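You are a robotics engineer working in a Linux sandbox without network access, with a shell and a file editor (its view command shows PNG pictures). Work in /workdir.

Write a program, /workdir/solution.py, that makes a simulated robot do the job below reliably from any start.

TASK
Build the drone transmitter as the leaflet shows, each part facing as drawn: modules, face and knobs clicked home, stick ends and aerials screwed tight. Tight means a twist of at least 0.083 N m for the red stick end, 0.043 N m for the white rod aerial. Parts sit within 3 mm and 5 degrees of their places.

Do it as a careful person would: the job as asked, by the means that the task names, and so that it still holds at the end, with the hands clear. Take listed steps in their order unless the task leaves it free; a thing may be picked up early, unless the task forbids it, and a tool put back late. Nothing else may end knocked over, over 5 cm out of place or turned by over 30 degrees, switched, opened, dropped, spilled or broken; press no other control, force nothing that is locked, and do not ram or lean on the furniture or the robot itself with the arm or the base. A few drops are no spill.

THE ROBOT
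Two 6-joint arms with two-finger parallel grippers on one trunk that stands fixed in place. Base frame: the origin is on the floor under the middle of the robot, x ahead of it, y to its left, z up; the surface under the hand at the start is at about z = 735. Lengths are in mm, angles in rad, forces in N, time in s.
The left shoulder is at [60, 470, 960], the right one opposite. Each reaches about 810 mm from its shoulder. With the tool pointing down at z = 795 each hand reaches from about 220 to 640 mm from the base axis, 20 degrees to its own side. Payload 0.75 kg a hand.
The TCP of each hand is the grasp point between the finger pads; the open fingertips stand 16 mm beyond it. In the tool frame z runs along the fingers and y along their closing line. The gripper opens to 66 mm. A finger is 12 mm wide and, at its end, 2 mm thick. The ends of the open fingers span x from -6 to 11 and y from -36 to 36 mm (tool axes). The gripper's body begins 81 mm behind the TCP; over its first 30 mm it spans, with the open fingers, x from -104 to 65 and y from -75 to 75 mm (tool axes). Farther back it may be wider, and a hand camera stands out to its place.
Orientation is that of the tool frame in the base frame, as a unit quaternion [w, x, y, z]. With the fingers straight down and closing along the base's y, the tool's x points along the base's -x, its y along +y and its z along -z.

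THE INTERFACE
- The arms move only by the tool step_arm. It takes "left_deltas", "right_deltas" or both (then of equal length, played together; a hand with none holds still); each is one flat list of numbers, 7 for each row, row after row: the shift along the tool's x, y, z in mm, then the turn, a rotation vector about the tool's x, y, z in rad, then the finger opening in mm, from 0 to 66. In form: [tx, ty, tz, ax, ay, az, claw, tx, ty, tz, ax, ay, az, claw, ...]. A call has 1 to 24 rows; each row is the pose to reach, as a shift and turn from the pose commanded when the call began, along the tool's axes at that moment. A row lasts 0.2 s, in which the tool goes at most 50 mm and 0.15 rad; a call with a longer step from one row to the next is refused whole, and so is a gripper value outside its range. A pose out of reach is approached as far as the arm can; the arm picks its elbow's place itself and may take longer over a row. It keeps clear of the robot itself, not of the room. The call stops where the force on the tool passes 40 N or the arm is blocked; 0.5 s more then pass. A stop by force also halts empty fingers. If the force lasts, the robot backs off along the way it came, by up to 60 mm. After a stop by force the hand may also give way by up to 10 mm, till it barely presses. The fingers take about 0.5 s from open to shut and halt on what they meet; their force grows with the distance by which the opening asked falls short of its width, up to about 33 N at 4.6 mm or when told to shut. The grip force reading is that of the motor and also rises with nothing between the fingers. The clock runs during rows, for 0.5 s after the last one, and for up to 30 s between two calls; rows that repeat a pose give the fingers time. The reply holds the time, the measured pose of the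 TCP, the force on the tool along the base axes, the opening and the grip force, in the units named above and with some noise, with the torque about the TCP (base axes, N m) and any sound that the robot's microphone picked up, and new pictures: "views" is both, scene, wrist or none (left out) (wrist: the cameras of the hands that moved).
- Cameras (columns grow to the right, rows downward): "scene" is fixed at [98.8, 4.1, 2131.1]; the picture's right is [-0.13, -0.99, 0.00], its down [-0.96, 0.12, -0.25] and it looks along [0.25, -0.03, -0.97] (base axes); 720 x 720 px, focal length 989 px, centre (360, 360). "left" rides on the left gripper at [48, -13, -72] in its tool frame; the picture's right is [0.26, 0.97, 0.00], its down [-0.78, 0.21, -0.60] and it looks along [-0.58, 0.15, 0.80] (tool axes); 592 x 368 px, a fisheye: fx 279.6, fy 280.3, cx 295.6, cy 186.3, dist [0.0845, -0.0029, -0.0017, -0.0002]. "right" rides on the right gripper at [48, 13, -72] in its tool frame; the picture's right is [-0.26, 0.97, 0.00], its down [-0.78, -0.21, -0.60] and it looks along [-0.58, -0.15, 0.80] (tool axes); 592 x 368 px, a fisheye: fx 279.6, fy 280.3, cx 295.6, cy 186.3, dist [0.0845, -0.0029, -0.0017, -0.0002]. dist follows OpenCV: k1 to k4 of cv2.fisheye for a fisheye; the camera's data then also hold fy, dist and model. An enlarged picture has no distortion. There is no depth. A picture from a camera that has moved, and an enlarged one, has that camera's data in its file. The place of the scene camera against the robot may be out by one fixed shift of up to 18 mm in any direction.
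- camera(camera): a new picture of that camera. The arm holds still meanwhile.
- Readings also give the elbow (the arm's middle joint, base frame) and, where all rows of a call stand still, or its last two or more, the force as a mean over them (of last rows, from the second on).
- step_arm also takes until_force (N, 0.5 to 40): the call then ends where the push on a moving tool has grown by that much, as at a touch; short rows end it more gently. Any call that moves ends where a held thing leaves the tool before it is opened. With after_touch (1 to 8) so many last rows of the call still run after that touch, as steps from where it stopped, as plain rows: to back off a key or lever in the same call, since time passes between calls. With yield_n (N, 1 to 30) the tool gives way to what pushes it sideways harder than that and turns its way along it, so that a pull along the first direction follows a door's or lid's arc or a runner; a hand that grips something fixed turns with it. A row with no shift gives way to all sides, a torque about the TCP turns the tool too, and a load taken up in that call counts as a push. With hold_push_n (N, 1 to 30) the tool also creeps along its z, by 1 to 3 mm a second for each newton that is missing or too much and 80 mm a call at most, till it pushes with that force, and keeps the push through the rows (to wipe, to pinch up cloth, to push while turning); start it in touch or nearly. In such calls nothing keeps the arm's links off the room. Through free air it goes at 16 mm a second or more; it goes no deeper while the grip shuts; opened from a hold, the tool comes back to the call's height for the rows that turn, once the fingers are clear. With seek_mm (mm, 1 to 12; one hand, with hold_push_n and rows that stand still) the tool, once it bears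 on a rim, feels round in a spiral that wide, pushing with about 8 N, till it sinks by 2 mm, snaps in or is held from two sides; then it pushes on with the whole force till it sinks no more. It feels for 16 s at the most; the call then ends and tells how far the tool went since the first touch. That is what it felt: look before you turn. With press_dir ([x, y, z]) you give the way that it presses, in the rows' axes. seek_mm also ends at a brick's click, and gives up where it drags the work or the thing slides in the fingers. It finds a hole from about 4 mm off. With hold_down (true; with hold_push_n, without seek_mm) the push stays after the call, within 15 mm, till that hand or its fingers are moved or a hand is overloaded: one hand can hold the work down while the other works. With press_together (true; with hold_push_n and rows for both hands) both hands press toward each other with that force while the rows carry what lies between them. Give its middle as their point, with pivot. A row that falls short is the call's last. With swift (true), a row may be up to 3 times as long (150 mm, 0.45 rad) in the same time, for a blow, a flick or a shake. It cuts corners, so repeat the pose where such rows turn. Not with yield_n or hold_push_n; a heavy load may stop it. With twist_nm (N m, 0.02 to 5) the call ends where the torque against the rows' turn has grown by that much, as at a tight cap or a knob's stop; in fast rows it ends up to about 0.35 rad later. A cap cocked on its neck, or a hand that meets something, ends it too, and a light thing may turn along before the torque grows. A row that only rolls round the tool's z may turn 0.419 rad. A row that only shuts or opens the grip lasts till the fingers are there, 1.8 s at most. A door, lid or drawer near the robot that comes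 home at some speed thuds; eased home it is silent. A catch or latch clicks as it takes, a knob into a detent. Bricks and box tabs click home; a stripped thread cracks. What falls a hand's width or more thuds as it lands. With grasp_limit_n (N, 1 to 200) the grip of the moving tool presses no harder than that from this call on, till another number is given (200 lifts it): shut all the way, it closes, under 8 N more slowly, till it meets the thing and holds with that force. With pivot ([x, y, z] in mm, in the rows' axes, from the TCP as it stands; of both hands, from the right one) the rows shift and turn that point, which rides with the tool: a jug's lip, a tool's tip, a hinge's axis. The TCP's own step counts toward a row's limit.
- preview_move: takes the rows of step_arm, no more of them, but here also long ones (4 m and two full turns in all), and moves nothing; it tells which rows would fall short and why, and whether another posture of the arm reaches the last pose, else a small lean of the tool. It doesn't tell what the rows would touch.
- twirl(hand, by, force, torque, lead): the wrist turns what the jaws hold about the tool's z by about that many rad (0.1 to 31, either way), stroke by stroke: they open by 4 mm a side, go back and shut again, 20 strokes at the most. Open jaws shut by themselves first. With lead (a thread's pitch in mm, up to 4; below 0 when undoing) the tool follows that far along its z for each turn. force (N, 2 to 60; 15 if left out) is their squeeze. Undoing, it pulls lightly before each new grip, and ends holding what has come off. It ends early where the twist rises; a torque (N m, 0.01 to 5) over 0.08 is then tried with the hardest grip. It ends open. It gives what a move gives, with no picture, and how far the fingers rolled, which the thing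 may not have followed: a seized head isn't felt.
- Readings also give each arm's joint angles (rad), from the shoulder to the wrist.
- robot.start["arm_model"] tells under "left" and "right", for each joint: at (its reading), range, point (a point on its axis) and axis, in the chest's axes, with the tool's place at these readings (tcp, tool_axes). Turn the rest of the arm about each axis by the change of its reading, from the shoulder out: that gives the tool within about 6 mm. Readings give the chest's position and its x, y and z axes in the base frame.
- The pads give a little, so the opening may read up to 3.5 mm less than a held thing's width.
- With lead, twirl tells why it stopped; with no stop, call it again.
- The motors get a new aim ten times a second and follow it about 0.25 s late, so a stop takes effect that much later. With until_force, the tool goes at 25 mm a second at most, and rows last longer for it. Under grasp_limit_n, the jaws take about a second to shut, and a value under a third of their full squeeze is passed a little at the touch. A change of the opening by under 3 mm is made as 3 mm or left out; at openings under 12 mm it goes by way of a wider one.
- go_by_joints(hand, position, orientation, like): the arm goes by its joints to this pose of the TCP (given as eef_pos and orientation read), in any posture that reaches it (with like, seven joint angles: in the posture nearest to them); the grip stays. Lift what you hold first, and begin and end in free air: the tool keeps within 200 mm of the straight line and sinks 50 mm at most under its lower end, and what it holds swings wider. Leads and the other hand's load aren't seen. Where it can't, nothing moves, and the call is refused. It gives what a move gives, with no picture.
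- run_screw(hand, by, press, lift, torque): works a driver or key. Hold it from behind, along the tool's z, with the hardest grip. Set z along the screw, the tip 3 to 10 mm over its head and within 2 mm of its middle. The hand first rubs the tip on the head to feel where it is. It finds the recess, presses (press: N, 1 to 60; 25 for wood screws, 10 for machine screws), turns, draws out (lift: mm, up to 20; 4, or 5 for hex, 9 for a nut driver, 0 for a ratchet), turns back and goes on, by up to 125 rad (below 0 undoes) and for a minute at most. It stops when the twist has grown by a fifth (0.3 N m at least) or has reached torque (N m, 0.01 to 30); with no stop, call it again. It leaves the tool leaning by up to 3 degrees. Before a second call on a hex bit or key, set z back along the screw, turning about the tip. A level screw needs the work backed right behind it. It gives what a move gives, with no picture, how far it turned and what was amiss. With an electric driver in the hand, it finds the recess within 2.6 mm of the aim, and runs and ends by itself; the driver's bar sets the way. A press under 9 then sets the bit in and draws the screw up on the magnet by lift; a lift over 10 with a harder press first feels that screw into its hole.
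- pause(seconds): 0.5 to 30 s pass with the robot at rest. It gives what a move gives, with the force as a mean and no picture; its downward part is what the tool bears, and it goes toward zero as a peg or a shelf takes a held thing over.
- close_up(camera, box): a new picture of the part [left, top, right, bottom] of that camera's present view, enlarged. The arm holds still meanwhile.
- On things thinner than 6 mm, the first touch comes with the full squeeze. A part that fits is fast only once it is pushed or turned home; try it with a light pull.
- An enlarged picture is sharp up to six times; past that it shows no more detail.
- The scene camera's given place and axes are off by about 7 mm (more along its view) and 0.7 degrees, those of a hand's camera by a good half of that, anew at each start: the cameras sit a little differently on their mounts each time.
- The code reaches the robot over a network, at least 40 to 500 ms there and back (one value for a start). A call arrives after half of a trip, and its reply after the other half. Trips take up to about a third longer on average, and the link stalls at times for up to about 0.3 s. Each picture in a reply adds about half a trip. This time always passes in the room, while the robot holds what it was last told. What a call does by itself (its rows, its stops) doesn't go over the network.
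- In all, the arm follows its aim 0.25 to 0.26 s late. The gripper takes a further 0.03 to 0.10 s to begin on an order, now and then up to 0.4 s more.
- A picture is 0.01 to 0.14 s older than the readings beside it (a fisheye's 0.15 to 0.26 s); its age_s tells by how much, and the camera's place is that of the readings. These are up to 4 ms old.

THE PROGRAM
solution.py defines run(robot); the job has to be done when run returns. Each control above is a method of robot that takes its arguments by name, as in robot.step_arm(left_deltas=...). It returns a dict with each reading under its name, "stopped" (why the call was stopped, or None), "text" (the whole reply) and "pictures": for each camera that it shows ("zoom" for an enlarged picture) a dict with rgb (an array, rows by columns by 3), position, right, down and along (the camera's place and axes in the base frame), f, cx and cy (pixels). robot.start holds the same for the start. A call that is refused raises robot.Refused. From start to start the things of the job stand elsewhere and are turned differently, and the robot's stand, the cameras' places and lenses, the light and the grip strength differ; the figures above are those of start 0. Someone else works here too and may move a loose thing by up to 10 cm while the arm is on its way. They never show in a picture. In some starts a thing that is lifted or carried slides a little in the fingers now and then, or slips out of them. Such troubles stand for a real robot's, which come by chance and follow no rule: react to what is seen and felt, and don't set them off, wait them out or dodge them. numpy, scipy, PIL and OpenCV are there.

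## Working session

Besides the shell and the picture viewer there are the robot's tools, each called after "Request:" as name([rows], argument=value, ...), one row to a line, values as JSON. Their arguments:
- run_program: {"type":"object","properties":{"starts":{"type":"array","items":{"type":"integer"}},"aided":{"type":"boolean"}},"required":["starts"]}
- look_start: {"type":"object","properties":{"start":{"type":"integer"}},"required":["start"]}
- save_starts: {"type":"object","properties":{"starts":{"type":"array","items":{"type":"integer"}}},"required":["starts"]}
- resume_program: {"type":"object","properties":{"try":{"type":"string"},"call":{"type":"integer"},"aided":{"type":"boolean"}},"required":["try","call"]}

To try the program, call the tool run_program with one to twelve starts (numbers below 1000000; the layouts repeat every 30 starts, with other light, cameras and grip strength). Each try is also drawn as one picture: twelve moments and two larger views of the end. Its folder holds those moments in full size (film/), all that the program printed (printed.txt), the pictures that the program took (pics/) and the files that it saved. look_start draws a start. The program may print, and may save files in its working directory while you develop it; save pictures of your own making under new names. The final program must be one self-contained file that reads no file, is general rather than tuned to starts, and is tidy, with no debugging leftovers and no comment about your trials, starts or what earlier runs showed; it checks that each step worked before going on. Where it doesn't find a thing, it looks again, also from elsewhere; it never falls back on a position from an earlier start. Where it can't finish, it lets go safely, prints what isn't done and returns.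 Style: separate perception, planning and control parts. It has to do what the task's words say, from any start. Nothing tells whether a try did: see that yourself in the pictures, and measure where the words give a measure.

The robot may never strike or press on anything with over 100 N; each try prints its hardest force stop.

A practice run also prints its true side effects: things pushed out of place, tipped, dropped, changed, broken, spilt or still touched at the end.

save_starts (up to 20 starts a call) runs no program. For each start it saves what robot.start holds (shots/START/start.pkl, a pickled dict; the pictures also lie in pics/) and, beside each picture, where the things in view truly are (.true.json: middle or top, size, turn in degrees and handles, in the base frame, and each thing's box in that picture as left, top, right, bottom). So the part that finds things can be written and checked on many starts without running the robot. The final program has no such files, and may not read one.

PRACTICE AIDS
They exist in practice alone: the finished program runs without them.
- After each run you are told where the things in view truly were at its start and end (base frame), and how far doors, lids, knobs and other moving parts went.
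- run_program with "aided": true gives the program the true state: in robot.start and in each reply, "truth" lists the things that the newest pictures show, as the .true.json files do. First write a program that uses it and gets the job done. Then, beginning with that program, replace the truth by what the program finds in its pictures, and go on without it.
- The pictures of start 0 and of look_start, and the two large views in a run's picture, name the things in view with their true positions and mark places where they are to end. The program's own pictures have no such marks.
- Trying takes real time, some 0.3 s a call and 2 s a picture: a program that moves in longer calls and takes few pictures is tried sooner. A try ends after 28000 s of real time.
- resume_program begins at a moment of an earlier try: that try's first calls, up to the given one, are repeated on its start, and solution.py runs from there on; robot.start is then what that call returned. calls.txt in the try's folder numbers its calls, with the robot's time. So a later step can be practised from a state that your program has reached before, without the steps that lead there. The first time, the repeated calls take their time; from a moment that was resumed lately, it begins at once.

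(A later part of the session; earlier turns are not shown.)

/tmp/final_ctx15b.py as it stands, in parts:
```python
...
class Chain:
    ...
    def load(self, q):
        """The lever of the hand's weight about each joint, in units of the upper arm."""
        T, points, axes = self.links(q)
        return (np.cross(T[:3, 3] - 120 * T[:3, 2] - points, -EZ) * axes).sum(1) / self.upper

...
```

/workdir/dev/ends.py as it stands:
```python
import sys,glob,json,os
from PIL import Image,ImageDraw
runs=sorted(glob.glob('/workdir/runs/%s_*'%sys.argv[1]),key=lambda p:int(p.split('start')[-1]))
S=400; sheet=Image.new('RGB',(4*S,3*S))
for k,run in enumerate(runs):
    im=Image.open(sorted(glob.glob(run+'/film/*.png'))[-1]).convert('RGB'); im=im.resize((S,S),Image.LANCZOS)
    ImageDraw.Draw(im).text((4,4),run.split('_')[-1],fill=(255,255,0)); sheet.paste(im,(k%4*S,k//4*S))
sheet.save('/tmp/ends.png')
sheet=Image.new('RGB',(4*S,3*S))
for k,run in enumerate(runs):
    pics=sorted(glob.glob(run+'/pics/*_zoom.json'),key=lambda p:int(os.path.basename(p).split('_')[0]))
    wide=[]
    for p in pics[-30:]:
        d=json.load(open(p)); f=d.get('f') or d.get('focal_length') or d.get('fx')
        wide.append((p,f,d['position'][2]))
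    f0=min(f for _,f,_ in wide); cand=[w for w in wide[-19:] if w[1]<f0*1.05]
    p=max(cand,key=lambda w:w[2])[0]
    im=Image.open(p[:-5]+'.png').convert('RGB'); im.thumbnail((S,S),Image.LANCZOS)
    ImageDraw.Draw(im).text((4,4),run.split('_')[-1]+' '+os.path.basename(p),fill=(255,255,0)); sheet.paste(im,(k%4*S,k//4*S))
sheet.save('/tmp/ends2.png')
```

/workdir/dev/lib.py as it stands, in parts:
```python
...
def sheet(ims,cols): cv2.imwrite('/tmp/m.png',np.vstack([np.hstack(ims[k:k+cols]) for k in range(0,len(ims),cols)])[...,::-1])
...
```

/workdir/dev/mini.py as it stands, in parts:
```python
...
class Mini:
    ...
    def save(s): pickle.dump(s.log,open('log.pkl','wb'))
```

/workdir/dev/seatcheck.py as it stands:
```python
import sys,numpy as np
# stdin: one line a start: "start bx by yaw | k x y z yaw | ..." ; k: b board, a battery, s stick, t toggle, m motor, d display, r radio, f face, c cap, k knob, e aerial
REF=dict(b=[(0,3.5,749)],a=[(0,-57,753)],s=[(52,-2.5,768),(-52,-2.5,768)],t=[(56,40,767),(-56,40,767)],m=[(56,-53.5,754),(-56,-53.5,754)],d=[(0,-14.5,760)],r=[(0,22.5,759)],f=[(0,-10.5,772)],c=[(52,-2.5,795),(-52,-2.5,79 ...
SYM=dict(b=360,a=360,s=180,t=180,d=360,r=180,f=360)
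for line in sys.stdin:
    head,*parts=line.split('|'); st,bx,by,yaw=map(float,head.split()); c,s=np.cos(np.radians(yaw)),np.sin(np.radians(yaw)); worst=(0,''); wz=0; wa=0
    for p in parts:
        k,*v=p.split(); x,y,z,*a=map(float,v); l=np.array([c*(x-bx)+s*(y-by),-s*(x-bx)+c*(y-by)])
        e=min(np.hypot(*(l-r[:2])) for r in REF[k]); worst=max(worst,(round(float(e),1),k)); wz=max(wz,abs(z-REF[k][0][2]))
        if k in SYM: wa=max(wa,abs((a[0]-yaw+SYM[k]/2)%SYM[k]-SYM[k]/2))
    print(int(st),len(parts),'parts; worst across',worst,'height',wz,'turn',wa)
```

Request:
run_program(starts=[302,303,304,305,306,307,308,309,310,311,312,313])

```text
start 302: the program ran to its end; ended at 2958 s after 1823 calls; force stops 0; side effects: none; picture: runs/059_start302/film.png
truly, at the start (base frame, mm): grey transmitter base middle [568.0, 11.0, 749.0], turned -164.0 degrees; green transmitter board middle [373.0, 8.0, 743.0], turned 26.0 degrees; teal transmitter battery middle [387.0, 337.0, 747.0], turned 101.0 degrees; control stick unit middle [673.0, 218.0, 762.0], turned 141.0 degrees; orange toggle switch unit middle [538.0, 261.0, 761.0], turned 128.0 degrees; silver vibration motor middle [365.0, -73.0, 748.0], turned -4.0 degrees; control stick unit middle [527.0, 412.0, 762.0], turned 71.0 degrees; orange toggle switch unit middle [280.0, 146.0, 761.0], turned 9.0 degrees; silver vibration motor middle [477.0, 137.0, 748.0], turned 170.0 degrees; blue display module middle [359.0, 257.0, 744.0], turned 145.0 degrees; silver radio module middle [304.0, 375.0, 744.0], turned -33.0 degrees; cream transmitter face middle [604.0, -230.0, 751.0], turned 6.0 degrees; red stick end middle [380.0, -152.0, 741.0], turned 170.0 degrees; yellow-topped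 knob middle [319.0, -78.0, 742.0], turned 107.0 degrees; white rod aerial middle [445.0, -321.0, 793.0], turned -95.0 degrees; red stick end middle [436.0, -74.0, 741.0], turned -106.0 degrees
truly, at the end (base frame, mm): grey transmitter base middle [369.0, -177.0, 749.0], turned 178.0 degrees; green transmitter board middle [369.0, -181.0, 749.0], turned 178.0 degrees; teal transmitter battery middle [371.0, -120.0, 753.0], turned 178.0 degrees; control stick unit middle [421.0, -176.0, 768.0], turned 178.0 degrees; orange toggle switch unit middle [312.0, -216.0, 767.0], turned -2.0 degrees; silver vibration motor middle [427.0, -125.0, 754.0], turned 9.0 degrees; control stick unit middle [317.0, -173.0, 768.0], turned 178.0 degrees; orange toggle switch unit middle [424.0, -219.0, 767.0], turned -2.0 degrees; silver vibration motor middle [315.0, -122.0, 754.0], turned 153.0 degrees; blue display module middle [370.0, -163.0, 760.0], turned 178.0 degrees; silver radio module middle [368.0, -200.0, 759.0], turned -2.0 degrees; cream transmitter face middle [369.0, -167.0, 772.0], turned 179.0 degrees; red stick end middle [421.0, -176.0, 795.0], turned 124.0 degrees; yellow-topped knob middle [395.0, -220.0, 782.0], turned 60.0 degrees; white rod aerial middle [327.0, -247.0, 803.0], turned -76.0 degrees; red stick end middle [317.0, -173.0, 795.0], turned -37.0 degrees
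The transmitter is built.

start 303: the program ran to its end; ended at 2726 s after 1845 calls; force stops 0; side effects: none; picture: runs/059_start303/film.png
truly, at the start (base frame, mm): grey transmitter base middle [544.0, 152.0, 749.0], turned 70.0 degrees; green transmitter board middle [357.0, 453.0, 743.0], turned 170.0 degrees; teal transmitter battery middle [294.0, 117.0, 747.0], turned -148.0 degrees; control stick unit middle [596.0, 383.0, 762.0], turned 80.0 degrees; orange toggle switch unit middle [302.0, 302.0, 761.0], turned 163.0 degrees; silver vibration motor middle [278.0, 217.0, 748.0], turned -164.0 degrees; control stick unit middle [384.0, 253.0, 762.0], turned 101.0 degrees; orange toggle switch unit middle [322.0, 538.0, 761.0], turned -23.0 degrees; silver vibration motor middle [368.0, 65.0, 748.0], turned 59.0 degrees; blue display module middle [474.0, 542.0, 744.0], turned -73.0 degrees; silver radio module middle [407.0, 49.0, 744.0], turned 99.0 degrees; cream transmitter face middle [505.0, -94.0, 751.0], turned 79.0 degrees; red stick end middle [280.0, -222.0, 741.0], turned 169.0 degrees; yellow-topped knob middle [306.0, -36.0, 742.0], turned -169.0 degrees; white rod aerial middle [426.0, -257.0, 793.0], turned -99.0 degrees; red stick end middle [344.0, -125.0, 741.0], turned 108.0 degrees
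truly, at the end (base frame, mm): grey transmitter base middle [350.0, -140.0, 749.0], turned 32.0 degrees; green transmitter board middle [348.0, -138.0, 749.0], turned 32.0 degrees; teal transmitter battery middle [380.0, -189.0, 753.0], turned 32.0 degrees; control stick unit middle [395.0, -115.0, 768.0], turned 32.0 degrees; orange toggle switch unit middle [281.0, -136.0, 767.0], turned -148.0 degrees; silver vibration motor middle [426.0, -157.0, 754.0], turned -176.0 degrees; control stick unit middle [307.0, -170.0, 768.0], turned -148.0 degrees; orange toggle switch unit middle [376.0, -76.0, 767.0], turned 31.0 degrees; silver vibration motor middle [331.0, -216.0, 754.0], turned -43.0 degrees; blue display module middle [358.0, -153.0, 760.0], turned 32.0 degrees; silver radio module middle [338.0, -122.0, 759.0], turned -149.0 degrees; cream transmitter face middle [355.0, -149.0, 772.0], turned 32.0 degrees; red stick end middle [395.0, -115.0, 795.0], turned -6.0 degrees; yellow-topped knob middle [305.0, -119.0, 782.0], turned 177.0 degrees; white rod aerial middle [346.0, -59.0, 803.0], turned -88.0 degrees; red stick end middle [307.0, -170.0, 795.0], turned 145.0 degrees
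Setback: the stick end is not where it was.
The transmitter is built.

start 304: the program ran to its end; ended at 2216 s after 1751 calls; force stops 0; side effects: none; picture: runs/059_start304/film.png
truly, at the start (base frame, mm): grey transmitter base middle [521.0, -138.0, 749.0], turned -88.0 degrees; green transmitter board middle [481.0, 14.0, 743.0], turned -88.0 degrees; teal transmitter battery middle [385.0, 137.0, 747.0], turned -104.0 degrees; control stick unit middle [390.0, -20.0, 762.0], turned 12.0 degrees; orange toggle switch unit middle [504.0, 206.0, 761.0], turned -60.0 degrees; silver vibration motor middle [620.0, 44.0, 748.0], turned 115.0 degrees; control stick unit middle [305.0, 139.0, 762.0], turned -28.0 degrees; orange toggle switch unit middle [318.0, -54.0, 761.0], turned -77.0 degrees; silver vibration motor middle [372.0, -112.0, 748.0], turned -168.0 degrees; blue display module middle [326.0, 245.0, 744.0], turned -122.0 degrees; silver radio module middle [573.0, 59.0, 744.0], turned -56.0 degrees; cream transmitter face middle [492.0, -362.0, 751.0], turned -111.0 degrees; red stick end middle [447.0, 102.0, 741.0], turned -55.0 degrees; yellow-topped knob middle [244.0, -35.0, 742.0], turned -152.0 degrees; white rod aerial middle [299.0, -393.0, 793.0], turned -113.0 degrees; red stick end middle [371.0, -533.0, 741.0], turned -37.0 degrees
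truly, at the end (base frame, mm): grey transmitter base middle [381.0, -189.0, 749.0], turned -97.0 degrees; green transmitter board middle [385.0, -190.0, 749.0], turned -97.0 degrees; teal transmitter battery middle [324.0, -182.0, 753.0], turned -97.0 degrees; control stick unit middle [385.0, -137.0, 768.0], turned 83.0 degrees; orange toggle switch unit middle [415.0, -250.0, 767.0], turned -97.0 degrees; silver vibration motor middle [322.0, -239.0, 754.0], turned -32.0 degrees; control stick unit middle [373.0, -241.0, 768.0], turned -98.0 degrees; orange toggle switch unit middle [428.0, -139.0, 767.0], turned -97.0 degrees; silver vibration motor middle [335.0, -127.0, 754.0], turned -173.0 degrees; blue display module middle [367.0, -188.0, 760.0], turned -97.0 degrees; silver radio module middle [404.0, -192.0, 759.0], turned -97.0 degrees; cream transmitter face middle [371.0, -188.0, 772.0], turned -97.0 degrees; red stick end middle [373.0, -241.0, 795.0], turned -60.0 degrees; yellow-topped knob middle [419.0, -221.0, 782.0], turned -163.0 degrees; white rod aerial middle [446.0, -237.0, 803.0], turned -67.0 degrees; red stick end middle [385.0, -137.0, 795.0], turned -17.0 degrees
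The transmitter is built.

start 305: the program ran to its end; ended at 2500 s after 1750 calls; force stops 0; side effects: none; picture: runs/059_start305/film.png
truly, at the start (base frame, mm): grey transmitter base middle [475.0, -131.0, 749.0], turned -178.0 degrees; green transmitter board middle [551.0, 59.0, 743.0], turned 9.0 degrees; teal transmitter battery middle [623.0, -123.0, 747.0], turned 41.0 degrees; control stick unit middle [482.0, 336.0, 762.0], turned 135.0 degrees; orange toggle switch unit middle [616.0, 121.0, 761.0], turned 87.0 degrees; silver vibration motor middle [491.0, 9.0, 748.0], turned -70.0 degrees; control stick unit middle [456.0, 80.0, 762.0], turned -17.0 degrees; orange toggle switch unit middle [304.0, 234.0, 761.0], turned -142.0 degrees; silver vibration motor middle [460.0, 234.0, 748.0], turned -118.0 degrees; blue display module middle [367.0, 73.0, 744.0], turned 48.0 degrees; silver radio module middle [397.0, -260.0, 744.0], turned 147.0 degrees; cream transmitter face middle [542.0, -358.0, 751.0], turned 37.0 degrees; red stick end middle [285.0, 46.0, 741.0], turned -93.0 degrees; yellow-topped knob middle [326.0, -122.0, 742.0], turned -97.0 degrees; white rod aerial middle [378.0, -366.0, 793.0], turned -95.0 degrees; red stick end middle [534.0, -17.0, 741.0], turned 113.0 degrees
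truly, at the end (base frame, mm): grey transmitter base middle [433.0, -223.0, 749.0], turned -164.0 degrees; green transmitter board middle [434.0, -225.0, 749.0], turned -164.0 degrees; control stick unit middle [382.0, -235.0, 768.0], turned 17.0 degrees; orange toggle switch unit middle [390.0, -277.0, 767.0], turned 16.0 degrees; control stick unit middle [482.0, -205.0, 768.0], turned -164.0 degrees; orange toggle switch unit middle [498.0, -245.0, 767.0], turned -164.0 degrees; silver vibration motor middle [364.0, -187.0, 754.0], turned -131.0 degrees; blue display module middle [429.0, -208.0, 760.0], turned -164.0 degrees; silver radio module middle [439.0, -244.0, 759.0], turned -164.0 degrees; cream transmitter face middle [430.0, -212.0, 772.0], turned -164.0 degrees; red stick end middle [482.0, -205.0, 795.0], turned -51.0 degrees; yellow-topped knob middle [470.0, -255.0, 782.0], turned -141.0 degrees; white rod aerial middle [414.0, -301.0, 803.0], turned -59.0 degrees; red stick end middle [382.0, -235.0, 795.0], turned -66.0 degrees; yellow-topped knob middle [419.0, -270.0, 782.0], turned -124.0 degrees; white rod aerial middle [491.0, -279.0, 803.0], turned -134.0 degrees
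Setback: the radio module is not where it was.
Setback: the face slipped.
The transmitter is built.

start 306: the program ran to its end; ended at 2095 s after 1642 calls; force stops 0; side effects: none; picture: runs/059_start306/film.png
truly, at the start (base frame, mm): grey transmitter base middle [472.0, -120.0, 749.0], turned 80.0 degrees; green transmitter board middle [502.0, 53.0, 743.0], turned 91.0 degrees; teal transmitter battery middle [331.0, -90.0, 747.0], turned -139.0 degrees; control stick unit middle [600.0, 277.0, 762.0], turned 43.0 degrees; orange toggle switch unit middle [452.0, 347.0, 761.0], turned 21.0 degrees; silver vibration motor middle [285.0, 46.0, 748.0], turned 14.0 degrees; control stick unit middle [335.0, -14.0, 762.0], turned 175.0 degrees; orange toggle switch unit middle [565.0, 4.0, 761.0], turned 101.0 degrees; silver vibration motor middle [581.0, 82.0, 748.0], turned -115.0 degrees; blue display module middle [456.0, 149.0, 744.0], turned 54.0 degrees; silver radio module middle [399.0, 240.0, 744.0], turned 146.0 degrees; cream transmitter face middle [551.0, -457.0, 751.0], turned 95.0 degrees; red stick end middle [437.0, 70.0, 741.0], turned -124.0 degrees; yellow-topped knob middle [642.0, -106.0, 742.0], turned 68.0 degrees; white rod aerial middle [373.0, -333.0, 793.0], turned -125.0 degrees; red stick end middle [338.0, 41.0, 741.0], turned -78.0 degrees
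truly, at the end (base frame, mm): grey transmitter base middle [429.0, -201.0, 749.0], turned 124.0 degrees; green transmitter board middle [426.0, -202.0, 749.0], turned 124.0 degrees; teal transmitter battery middle [477.0, -168.0, 753.0], turned 124.0 degrees; control stick unit middle [402.0, -156.0, 768.0], turned -57.0 degrees; orange toggle switch unit middle [365.0, -176.0, 767.0], turned 124.0 degrees; silver vibration motor middle [505.0, -217.0, 754.0], turned -13.0 degrees; control stick unit middle [460.0, -242.0, 768.0], turned 123.0 degrees; orange toggle switch unit middle [427.0, -269.0, 767.0], turned -56.0 degrees; silver vibration motor middle [443.0, -124.0, 754.0], turned -105.0 degrees; blue display module middle [441.0, -192.0, 760.0], turned 124.0 degrees; silver radio module middle [410.0, -213.0, 759.0], turned -56.0 degrees; cream transmitter face middle [438.0, -195.0, 772.0], turned 124.0 degrees; red stick end middle [402.0, -156.0, 795.0], turned 56.0 degrees; yellow-topped knob middle [380.0, -201.0, 782.0], turned 146.0 degrees; white rod aerial middle [348.0, -206.0, 803.0], turned -87.0 degrees; red stick end middle [460.0, -242.0, 795.0], turned -5.0 degrees
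The transmitter is built.

start 307: the program ran to its end; ended at 2290 s after 1741 calls; force stops 0; side effects: none; picture: runs/059_start307/film.png
truly, at the start (base frame, mm): grey transmitter base middle [481.0, -85.0, 749.0], turned -92.0 degrees; green transmitter board middle [588.0, 353.0, 743.0], turned 62.0 degrees; teal transmitter battery middle [332.0, 18.0, 747.0], turned 143.0 degrees; control stick unit middle [448.0, 146.0, 762.0], turned -126.0 degrees; orange toggle switch unit middle [581.0, 258.0, 761.0], turned 10.0 degrees; silver vibration motor middle [335.0, -161.0, 748.0], turned -31.0 degrees; control stick unit middle [548.0, 54.0, 762.0], turned -57.0 degrees; orange toggle switch unit middle [281.0, 115.0, 761.0], turned 120.0 degrees; silver vibration motor middle [505.0, 223.0, 748.0], turned 142.0 degrees; blue display module middle [329.0, 274.0, 744.0], turned -65.0 degrees; silver radio module middle [532.0, 122.0, 744.0], turned 42.0 degrees; cream transmitter face middle [522.0, -315.0, 751.0], turned -82.0 degrees; red stick end middle [370.0, 159.0, 741.0], turned 120.0 degrees; yellow-topped knob middle [291.0, -391.0, 742.0], turned 154.0 degrees; white rod aerial middle [374.0, -239.0, 793.0], turned -97.0 degrees; red stick end middle [407.0, -350.0, 741.0], turned 79.0 degrees
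truly, at the end (base frame, mm): grey transmitter base middle [493.0, -361.0, 749.0], turned -92.0 degrees; green transmitter board middle [496.0, -361.0, 749.0], turned -92.0 degrees; teal transmitter battery middle [435.0, -359.0, 753.0], turned -92.0 degrees; control stick unit middle [488.0, -413.0, 768.0], turned -92.0 degrees; orange toggle switch unit middle [531.0, -419.0, 767.0], turned 88.0 degrees; silver vibration motor middle [441.0, -303.0, 754.0], turned 161.0 degrees; control stick unit middle [492.0, -309.0, 768.0], turned -92.0 degrees; orange toggle switch unit middle [535.0, -306.0, 767.0], turned 88.0 degrees; silver vibration motor middle [437.0, -415.0, 754.0], turned 70.0 degrees; blue display module middle [478.0, -361.0, 760.0], turned -92.0 degrees; cream transmitter face middle [482.0, -361.0, 772.0], turned -92.0 degrees; red stick end middle [488.0, -413.0, 795.0], turned 131.0 degrees; yellow-topped knob middle [535.0, -335.0, 782.0], turned -162.0 degrees; white rod aerial middle [562.0, -403.0, 803.0], turned -123.0 degrees; red stick end middle [492.0, -309.0, 795.0], turned -54.0 degrees; yellow-topped knob middle [533.0, -389.0, 782.0], turned 156.0 degrees
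Setback: the battery slipped.
The transmitter is built.

start 308: the program ran to its end; ended at 2313 s after 1809 calls; force stops 0; side effects: none; picture: runs/059_start308/film.png
truly, at the start (base frame, mm): grey transmitter base middle [510.0, -37.0, 749.0], turned 176.0 degrees; green transmitter board middle [585.0, 220.0, 743.0], turned 61.0 degrees; teal transmitter battery middle [319.0, 42.0, 747.0], turned -30.0 degrees; control stick unit middle [358.0, 116.0, 762.0], turned -111.0 degrees; orange toggle switch unit middle [283.0, 233.0, 761.0], turned -86.0 degrees; silver vibration motor middle [527.0, 136.0, 748.0], turned 103.0 degrees; control stick unit middle [322.0, 366.0, 762.0], turned 0.0 degrees; orange toggle switch unit middle [466.0, 335.0, 761.0], turned 168.0 degrees; silver vibration motor middle [329.0, 263.0, 748.0], turned 173.0 degrees; blue display module middle [623.0, 376.0, 744.0], turned 164.0 degrees; silver radio module middle [370.0, 179.0, 744.0], turned 32.0 degrees; cream transmitter face middle [543.0, -290.0, 751.0], turned -8.0 degrees; red stick end middle [378.0, -457.0, 741.0], turned -48.0 degrees; yellow-topped knob middle [452.0, 77.0, 742.0], turned -45.0 degrees; white rod aerial middle [307.0, -292.0, 793.0], turned -114.0 degrees; red stick end middle [381.0, -294.0, 741.0], turned -164.0 degrees
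truly, at the end (base frame, mm): grey transmitter base middle [385.0, -179.0, 749.0], turned -127.0 degrees; green transmitter board middle [387.0, -182.0, 749.0], turned -127.0 degrees; teal transmitter battery middle [339.0, -145.0, 753.0], turned -127.0 degrees; control stick unit middle [414.0, -137.0, 768.0], turned -127.0 degrees; orange toggle switch unit middle [451.0, -159.0, 767.0], turned -127.0 degrees; silver vibration motor middle [376.0, -103.0, 754.0], turned 68.0 degrees; control stick unit middle [352.0, -220.0, 768.0], turned 53.0 degrees; orange toggle switch unit middle [383.0, -248.0, 767.0], turned 53.0 degrees; silver vibration motor middle [308.0, -193.0, 754.0], turned -169.0 degrees; blue display module middle [373.0, -171.0, 760.0], turned -127.0 degrees; silver radio module middle [403.0, -193.0, 759.0], turned 53.0 degrees; cream transmitter face middle [376.0, -173.0, 772.0], turned -126.0 degrees; red stick end middle [352.0, -220.0, 795.0], turned -104.0 degrees; yellow-topped knob middle [402.0, -226.0, 782.0], turned -66.0 degrees; white rod aerial middle [417.0, -254.0, 803.0], turned -97.0 degrees; red stick end middle [414.0, -137.0, 795.0], turned -29.0 degrees
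Setback: the battery is not where it was.
The transmitter is built.

start 309: the program ran to its end; ended at 2317 s after 1756 calls; force stops 0; side effects: none; picture: runs/059_start309/film.png
truly, at the start (base frame, mm): grey transmitter base middle [493.0, -79.0, 749.0], turned 23.0 degrees; green transmitter board middle [541.0, 237.0, 743.0], turned 46.0 degrees; teal transmitter battery middle [336.0, -65.0, 747.0], turned 137.0 degrees; control stick unit middle [312.0, 229.0, 762.0], turned -171.0 degrees; orange toggle switch unit middle [574.0, 119.0, 761.0], turned -27.0 degrees; silver vibration motor middle [411.0, 312.0, 748.0], turned 111.0 degrees; control stick unit middle [425.0, 138.0, 762.0], turned -38.0 degrees; orange toggle switch unit middle [493.0, 307.0, 761.0], turned 113.0 degrees; silver vibration motor middle [528.0, 109.0, 748.0], turned 75.0 degrees; blue display module middle [311.0, 119.0, 744.0], turned -139.0 degrees; silver radio module middle [620.0, 124.0, 744.0], turned -46.0 degrees; cream transmitter face middle [444.0, -474.0, 751.0], turned -180.0 degrees; red stick end middle [426.0, -250.0, 741.0], turned 177.0 degrees; yellow-topped knob middle [348.0, 62.0, 742.0], turned -38.0 degrees; white rod aerial middle [364.0, -304.0, 793.0], turned -107.0 degrees; red stick end middle [271.0, -67.0, 741.0], turned 56.0 degrees
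truly, at the end (base frame, mm): grey transmitter base middle [412.0, -193.0, 749.0], turned 55.0 degrees; green transmitter board middle [410.0, -191.0, 749.0], turned 55.0 degrees; teal transmitter battery middle [460.0, -226.0, 753.0], turned 55.0 degrees; control stick unit middle [444.0, -152.0, 768.0], turned -125.0 degrees; orange toggle switch unit middle [347.0, -216.0, 767.0], turned 55.0 degrees; silver vibration motor middle [488.0, -177.0, 754.0], turned 133.0 degrees; control stick unit middle [385.0, -237.0, 768.0], turned -125.0 degrees; orange toggle switch unit middle [411.0, -124.0, 767.0], turned 55.0 degrees; silver vibration motor middle [424.0, -270.0, 754.0], turned -62.0 degrees; blue display module middle [425.0, -202.0, 760.0], turned 55.0 degrees; silver radio module middle [394.0, -180.0, 759.0], turned -125.0 degrees; cream transmitter face middle [421.0, -199.0, 772.0], turned 55.0 degrees; red stick end middle [385.0, -237.0, 795.0], turned 62.0 degrees; yellow-topped knob middle [394.0, -147.0, 782.0], turned -45.0 degrees; white rod aerial middle [377.0, -120.0, 803.0], turned -80.0 degrees; red stick end middle [444.0, -152.0, 795.0], turned -41.0 degrees
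Setback: the stick unit slipped.
The transmitter is built.

start 310: the program ran to its end; ended at 2275 s after 1705 calls; force stops 0; side effects: none; picture: runs/059_start310/film.png
truly, at the start (base frame, mm): grey transmitter base middle [520.0, -24.0, 749.0], turned -89.0 degrees; green transmitter board middle [598.0, 137.0, 743.0], turned 113.0 degrees; teal transmitter battery middle [504.0, 375.0, 747.0], turned 120.0 degrees; control stick unit middle [648.0, -30.0, 762.0], turned 168.0 degrees; orange toggle switch unit middle [477.0, 278.0, 761.0], turned 44.0 degrees; silver vibration motor middle [293.0, 197.0, 748.0], turned 22.0 degrees; control stick unit middle [365.0, 102.0, 762.0], turned 161.0 degrees; orange toggle switch unit middle [376.0, 203.0, 761.0], turned 20.0 degrees; silver vibration motor middle [328.0, -142.0, 748.0], turned -147.0 degrees; blue display module middle [678.0, 186.0, 744.0], turned -73.0 degrees; silver radio module middle [548.0, 270.0, 744.0], turned 171.0 degrees; cream transmitter face middle [535.0, -318.0, 751.0], turned 52.0 degrees; red stick end middle [334.0, 48.0, 741.0], turned -10.0 degrees; yellow-topped knob middle [478.0, 144.0, 742.0], turned -154.0 degrees; white rod aerial middle [379.0, -329.0, 793.0], turned -117.0 degrees; red stick end middle [369.0, -236.0, 741.0], turned 118.0 degrees
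truly, at the end (base frame, mm): grey transmitter base middle [416.0, -192.0, 749.0], turned -129.0 degrees; green transmitter board middle [419.0, -194.0, 749.0], turned -129.0 degrees; teal transmitter battery middle [371.0, -156.0, 753.0], turned -129.0 degrees; control stick unit middle [381.0, -231.0, 768.0], turned -130.0 degrees; orange toggle switch unit middle [412.0, -261.0, 767.0], turned -129.0 degrees; silver vibration motor middle [339.0, -201.0, 754.0], turned 56.0 degrees; control stick unit middle [446.0, -150.0, 768.0], turned 51.0 degrees; orange toggle switch unit middle [482.0, -175.0, 767.0], turned 51.0 degrees; silver vibration motor middle [409.0, -115.0, 754.0], turned -112.0 degrees; blue display module middle [405.0, -183.0, 760.0], turned -129.0 degrees; silver radio module middle [433.0, -206.0, 759.0], turned 51.0 degrees; cream transmitter face middle [407.0, -185.0, 772.0], turned -129.0 degrees; red stick end middle [381.0, -231.0, 795.0], turned 167.0 degrees; yellow-topped knob middle [431.0, -239.0, 782.0], turned -162.0 degrees; white rod aerial middle [445.0, -268.0, 803.0], turned -91.0 degrees; red stick end middle [446.0, -150.0, 795.0], turned 89.0 degrees
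The transmitter is built.

start 311: the program ran to its end; ended at 2469 s after 1847 calls; force stops 0; side effects: none; picture: runs/059_start311/film.png
truly, at the start (base frame, mm): grey transmitter base middle [581.0, -23.0, 749.0], turned 3.0 degrees; green transmitter board middle [654.0, 274.0, 743.0], turned 169.0 degrees; teal transmitter battery middle [441.0, 149.0, 747.0], turned 99.0 degrees; control stick unit middle [568.0, 109.0, 762.0], turned -9.0 degrees; orange toggle switch unit middle [305.0, 220.0, 761.0], turned 128.0 degrees; silver vibration motor middle [497.0, 316.0, 748.0], turned 104.0 degrees; control stick unit middle [362.0, 243.0, 762.0], turned 11.0 degrees; orange toggle switch unit middle [536.0, 190.0, 761.0], turned -133.0 degrees; silver vibration motor middle [452.0, 87.0, 748.0], turned -69.0 degrees; blue display module middle [485.0, 370.0, 744.0], turned 58.0 degrees; silver radio module middle [542.0, 349.0, 744.0], turned -75.0 degrees; cream transmitter face middle [377.0, -95.0, 751.0], turned 85.0 degrees; red stick end middle [385.0, 296.0, 741.0], turned 146.0 degrees; yellow-topped knob middle [341.0, -297.0, 742.0], turned 114.0 degrees; white rod aerial middle [465.0, -266.0, 793.0], turned -124.0 degrees; red stick end middle [352.0, -235.0, 741.0], turned 97.0 degrees
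truly, at the end (base frame, mm): grey transmitter base middle [371.0, -147.0, 749.0], turned 13.0 degrees; green transmitter board middle [370.0, -144.0, 749.0], turned 13.0 degrees; teal transmitter battery middle [384.0, -203.0, 753.0], turned 13.0 degrees; control stick unit middle [321.0, -161.0, 768.0], turned -168.0 degrees; orange toggle switch unit middle [307.0, -120.0, 767.0], turned 12.0 degrees; silver vibration motor middle [437.0, -187.0, 754.0], turned -18.0 degrees; control stick unit middle [422.0, -138.0, 768.0], turned 13.0 degrees; orange toggle switch unit middle [417.0, -96.0, 767.0], turned -167.0 degrees; silver vibration motor middle [328.0, -212.0, 754.0], turned -42.0 degrees; blue display module middle [374.0, -161.0, 760.0], turned 13.0 degrees; silver radio module middle [366.0, -125.0, 759.0], turned -167.0 degrees; cream transmitter face middle [373.0, -158.0, 772.0], turned 12.0 degrees; red stick end middle [422.0, -138.0, 795.0], turned 80.0 degrees; yellow-topped knob middle [336.0, -113.0, 782.0], turned 5.0 degrees; white rod aerial middle [395.0, -70.0, 803.0], turned -108.0 degrees; red stick end middle [321.0, -161.0, 795.0], turned 160.0 degrees
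Setback: the battery is not where it was.
Setback: the stick unit slipped.
The transmitter is built.

start 312: the program ran to its end; ended at 2485 s after 1708 calls; force stops 0; side effects: none; picture: runs/059_start312/film.png
truly, at the start (base frame, mm): grey transmitter base middle [443.0, -107.0, 749.0], turned 16.0 degrees; green transmitter board middle [510.0, 141.0, 743.0], turned 84.0 degrees; teal transmitter battery middle [607.0, -58.0, 747.0], turned 134.0 degrees; control stick unit middle [358.0, 376.0, 762.0], turned -68.0 degrees; orange toggle switch unit middle [431.0, 324.0, 761.0], turned -161.0 degrees; silver vibration motor middle [312.0, -97.0, 748.0], turned -94.0 degrees; control stick unit middle [624.0, 233.0, 762.0], turned -54.0 degrees; orange toggle switch unit middle [312.0, 123.0, 761.0], turned 60.0 degrees; silver vibration motor middle [496.0, 84.0, 748.0], turned 111.0 degrees; blue display module middle [692.0, 221.0, 744.0], turned 118.0 degrees; silver radio module middle [371.0, 181.0, 744.0], turned -26.0 degrees; cream transmitter face middle [539.0, -364.0, 751.0], turned -14.0 degrees; red stick end middle [580.0, -206.0, 741.0], turned 147.0 degrees; yellow-topped knob middle [623.0, -201.0, 742.0], turned 11.0 degrees; white rod aerial middle [365.0, -308.0, 793.0], turned -65.0 degrees; red stick end middle [424.0, 85.0, 741.0], turned 66.0 degrees
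truly, at the end (base frame, mm): grey transmitter base middle [391.0, -171.0, 749.0], turned 17.0 degrees; green transmitter board middle [390.0, -167.0, 749.0], turned 17.0 degrees; teal transmitter battery middle [407.0, -226.0, 753.0], turned 17.0 degrees; control stick unit middle [341.0, -188.0, 768.0], turned 17.0 degrees; orange toggle switch unit middle [433.0, -116.0, 767.0], turned -163.0 degrees; silver vibration motor middle [353.0, -238.0, 754.0], turned -168.0 degrees; control stick unit middle [441.0, -158.0, 768.0], turned -163.0 degrees; orange toggle switch unit middle [325.0, -148.0, 767.0], turned 17.0 degrees; silver vibration motor middle [460.0, -206.0, 754.0], turned 81.0 degrees; blue display module middle [395.0, -184.0, 760.0], turned 17.0 degrees; silver radio module middle [384.0, -149.0, 759.0], turned 17.0 degrees; cream transmitter face middle [394.0, -181.0, 772.0], turned 17.0 degrees; red stick end middle [341.0, -188.0, 795.0], turned 145.0 degrees; yellow-topped knob middle [405.0, -123.0, 782.0], turned -59.0 degrees; white rod aerial middle [332.0, -115.0, 803.0], turned -89.0 degrees; red stick end middle [441.0, -158.0, 795.0], turned -95.0 degrees
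The transmitter is built.

start 313: the program ran to its end; ended at 2250 s after 1720 calls; force stops 0; side effects: none; picture: runs/059_start313/film.png
truly, at the start (base frame, mm): grey transmitter base middle [467.0, -116.0, 749.0], turned -94.0 degrees; green transmitter board middle [283.0, -139.0, 743.0], turned 67.0 degrees; teal transmitter battery middle [476.0, 206.0, 747.0], turned 36.0 degrees; control stick unit middle [415.0, 78.0, 762.0], turned -13.0 degrees; orange toggle switch unit middle [343.0, -13.0, 761.0], turned -5.0 degrees; silver vibration motor middle [548.0, 62.0, 748.0], turned -177.0 degrees; control stick unit middle [296.0, 93.0, 762.0], turned -172.0 degrees; orange toggle switch unit middle [303.0, -19.0, 761.0], turned 149.0 degrees; silver vibration motor middle [315.0, 193.0, 748.0], turned 152.0 degrees; blue display module middle [628.0, -55.0, 744.0], turned -162.0 degrees; silver radio module middle [477.0, 94.0, 744.0], turned 16.0 degrees; cream transmitter face middle [534.0, -374.0, 751.0], turned -179.0 degrees; red stick end middle [246.0, -69.0, 741.0], turned 105.0 degrees; yellow-topped knob middle [467.0, -254.0, 742.0], turned -31.0 degrees; white rod aerial middle [391.0, -453.0, 793.0], turned -95.0 degrees; red stick end middle [339.0, -231.0, 741.0], turned -106.0 degrees
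truly, at the end (base frame, mm): grey transmitter base middle [408.0, -198.0, 749.0], turned -112.0 degrees; green transmitter board middle [411.0, -200.0, 749.0], turned -112.0 degrees; teal transmitter battery middle [354.0, -177.0, 753.0], turned -111.0 degrees; control stick unit middle [386.0, -246.0, 768.0], turned -112.0 degrees; orange toggle switch unit middle [425.0, -265.0, 767.0], turned 69.0 degrees; silver vibration motor middle [337.0, -231.0, 754.0], turned 116.0 degrees; control stick unit middle [425.0, -149.0, 768.0], turned -112.0 degrees; orange toggle switch unit middle [466.0, -161.0, 767.0], turned 68.0 degrees; silver vibration motor middle [379.0, -126.0, 754.0], turned 86.0 degrees; blue display module middle [394.0, -193.0, 760.0], turned -112.0 degrees; silver radio module middle [429.0, -207.0, 759.0], turned -112.0 degrees; cream transmitter face middle [398.0, -195.0, 772.0], turned -111.0 degrees; red stick end middle [386.0, -246.0, 795.0], turned -105.0 degrees; yellow-topped knob middle [456.0, -188.0, 782.0], turned -9.0 degrees; white rod aerial middle [458.0, -262.0, 803.0], turned -67.0 degrees; red stick end middle [425.0, -149.0, 795.0], turned -29.0 degrees
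Setback: the face is not where it was.
The transmitter is built.
```

```bash
cd /workdir && sed -i '/^sheet.save(.\/tmp\/ends.png.)/q' dev/ends.py && sed -i 's/im=im.resize((S,S),Image.LANCZOS)/w,h=im.size; im=im.crop(((w-h)\/\/2,0,(w+h)\/\/2,h)).resize((S,S),Image.LANCZOS)/' dev/ends.py && python3 dev/ends.py 059 && python3 dev/seatcheck.py <<'EOF'
302 369 -177 178|b 369 -181 749 178|a 371 -120 753 178|s 421 -176 768 178|t 312 -216 767 -2|m 427 -125 754|s 317 -173 768 178|t 424 -219 767 -2|m 315 -122 754|d 370 -163 760 178|r 368 -200 759 -2|f 369 -167 772 179|c 421 -176 795|k 395 -220 782|e 327 -247 803|c 317 -173 795
303 350 -140 32|b 348 -138 749 32|a 380 -189 753 32|s 395 -115 768 32|t 281 -136 767 -148|m 426 -157 754|s 307 -170 768 -148|t 376 -76 767 31|m 331 -216 754|d 358 -153 760 32|r 338 -122 759 -149|f 355 -149 772 32|c 395 -115 795|k 305 -119 782|e 346 -59 803|c 307 -170 795
304 381 -189 -97|b 385 -190 749 -97|a 324 -182 753 -97|s 385 -137 768 83|t 415 -250 767 -97|m 322 -239 754|s 373 -241 768 -98|t 428 -139 767 -97|m 335 -127 754|d 367 -188 760 -97|r 404 -192 759 -97|f 371 -188 772 -97|c 373 -241 795|k 419 -221 782|e 446 -237 803|c 385 -137 795
305 433 -223 -164|b 434 -225 749 -164|s 382 -235 768 17|t 390 -277 767 16|s 482 -205 768 -164|t 498 -245 767 -164|m 364 -187 754|d 429 -208 760 -164|r 439 -244 759 -164|f 430 -212 772 -164|c 482 -205 795|k 470 -255 782|e 414 -301 803|c 382 -235 795|k 419 -270 782|e 491 -279 803
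306 429 -201 124|b 426 -202 749 124|a 477 -168 753 124|s 402 -156 768 -57|t 365 -176 767 124|m 505 -217 754|s 460 -242 768 123|t 427 -269 767 -56|m 443 -124 754|d 441 -192 760 124|r 410 -213 759 -56|f 438 -195 772 124|c 402 -156 795|k 380 -201 782|e 348 -206 803|c 460 -242 795
307 493 -361 -92|b 496 -361 749 -92|a 435 -359 753 -92|s 488 -413 768 -92|t 531 -419 767 88|m 441 -303 754|s 492 -309 768 -92|t 535 -306 767 88|m 437 -415 754|d 478 -361 760 -92|f 482 -361 772 -92|c 488 -413 795|k 535 -335 782|e 562 -403 803|c 492 -309 795|k 533 -389 782
308 385 -179 -127|b 387 -182 749 -127|a 339 -145 753 -127|s 414 -137 768 -127|t 451 -159 767 -127|m 376 -103 754|s 352 -220 768 53|t 383 -248 767 53|m 308 -193 754|d 373 -171 760 -127|r 403 -193 759 53|f 376 -173 772 -126|c 352 -220 795|k 402 -226 782|e 417 -254 803|c 414 -137 795
309 412 -193 55|b 410 -191 749 55|a 460 -226 753 55|s 444 -152 768 -125|t 347 -216 767 55|m 488 -177 754|s 385 -237 768 -125|t 411 -124 767 55|m 424 -270 754|d 425 -202 760 55|r 394 -180 759 -125|f 421 -199 772 55|c 385 -237 795|k 394 -147 782|e 377 -120 803|c 444 -152 795
310 416 -192 -129|b 419 -194 749 -129|a 371 -156 753 -129|s 381 -231 768 -130|t 412 -261 767 -129|m 339 -201 754|s 446 -150 768 51|t 482 -175 767 51|m 409 -115 754|d 405 -183 760 -129|r 433 -206 759 51|f 407 -185 772 -129|c 381 -231 795|k 431 -239 782|e 445 -268 803|c 446 -150 795
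311 371 -147 13|b 370 -144 749 13|a 384 -203 753 13|s 321 -161 768 -168|t 307 -120 767 12|m 437 -187 754|s 422 -138 768 13|t 417 -96 767 -167|m 328 -212 754|d 374 -161 760 13|r 366 -125 759 -167|f 373 -158 772 12|c 422 -138 795|k 336 -113 782|e 395 -70 803|c 321 -161 795
312 391 -171 17|b 390 -167 749 17|a 407 -226 753 17|s 341 -188 768 17|t 433 -116 767 -163|m 353 -238 754|s 441 -158 768 -163|t 325 -148 767 17|m 460 -206 754|d 395 -184 760 17|r 384 -149 759 17|f 394 -181 772 17|c 341 -188 795|k 405 -123 782|e 332 -115 803|c 441 -158 795
313 408 -198 -112|b 411 -200 749 -112|a 354 -177 753 -111|s 386 -246 768 -112|t 425 -265 767 69|m 337 -231 754|s 425 -149 768 -112|t 466 -161 767 68|m 379 -126 754|d 394 -193 760 -112|r 429 -207 759 -112|f 398 -195 772 -111|c 386 -246 795|k 456 -188 782|e 458 -262 803|c 425 -149 795
EOF
```

```text
302 15 parts; worst across (1.0, 't') height 0 turn 1.0
303 15 parts; worst across (1.3, 'm') height 0 turn 1.0
304 15 parts; worst across (1.3, 'm') height 0 turn 1.0
305 15 parts; worst across (1.4, 'b') height 0 turn 1.0
306 15 parts; worst across (1.4, 'a') height 0 turn 1.0
307 15 parts; worst across (1.0, 'a') height 0 turn 0
308 15 parts; worst across (1.6, 'm') height 0 turn 1.0
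309 15 parts; worst across (1.3, 'd') height 0 turn 0
310 15 parts; worst across (1.4, 't') height 0 turn 1.0
311 15 parts; worst across (1.1, 'e') height 0 turn 1.0
312 15 parts; worst across (1.3, 't') height 0 turn 0
313 15 parts; worst across (1.2, 'm') height 0 turn 1.0
```

View /tmp/ends.png

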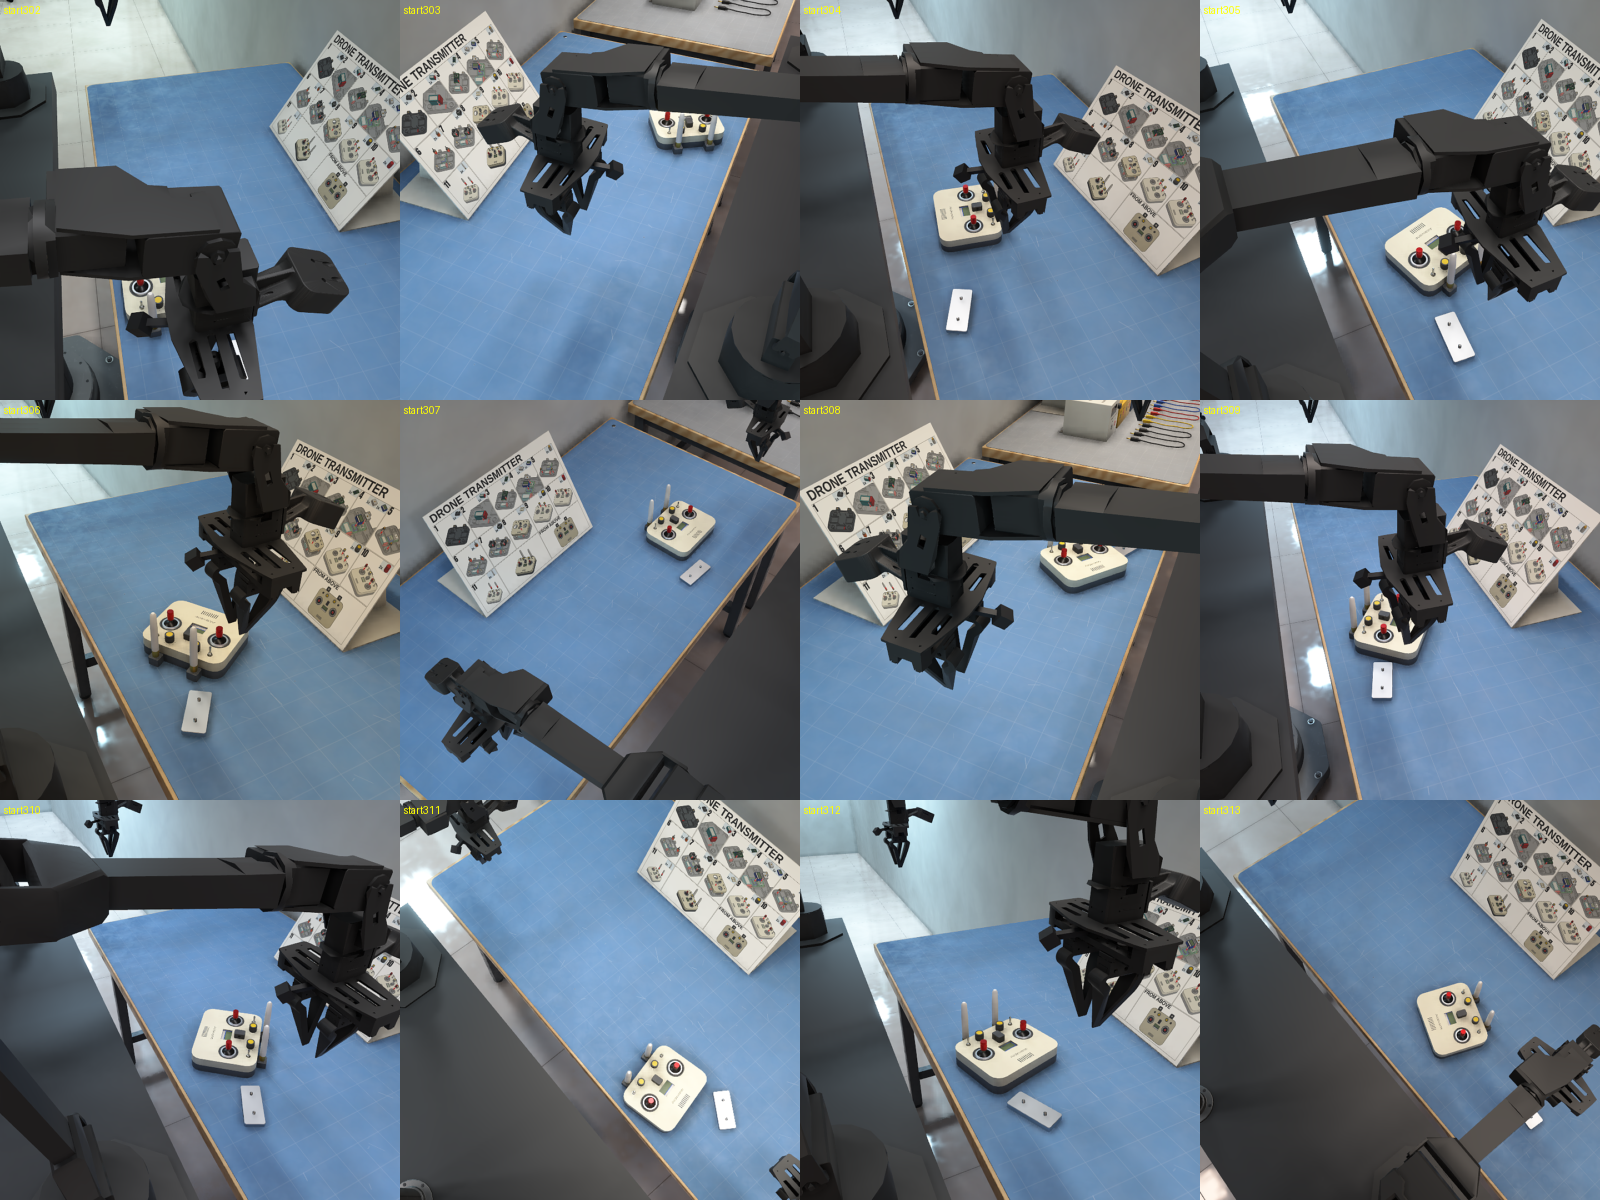

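```bash
cd /workdir && cat > dev/ends2.py <<'EOF'
import sys,glob,json,os,statistics
from PIL import Image,ImageDraw
runs=sorted(glob.glob('/workdir/runs/%s_*'%sys.argv[1]),key=lambda p:int(p.split('start')[-1]))
S=400; sheet=Image.new('RGB',(4*S,3*S))
for k,run in enumerate(runs):
    pics=sorted(glob.glob(run+'/pics/*_zoom.json'),key=lambda p:int(os.path.basename(p).split('_')[0]))
    info=[(p,json.load(open(p))) for p in pics[-60:]]
    f0=statistics.mode(d['f'] for _,d in info)
    cand=[(d['position'][2],p) for p,d in info[-20:] if d['f']==f0]
    p=max(cand)[1]
    im=Image.open(p[:-5]+'.png').convert('RGB'); im.thumbnail((S,S),Image.LANCZOS)
    ImageDraw.Draw(im).text((4,4),run.split('_')[-1]+' '+os.path.basename(p),fill=(255,255,0)); sheet.paste(im,(k%4*S,k//4*S))
sheet.save('/tmp/ends2.png')
EOF
python3 dev/ends2.py 059
```

```text
(no output)
```

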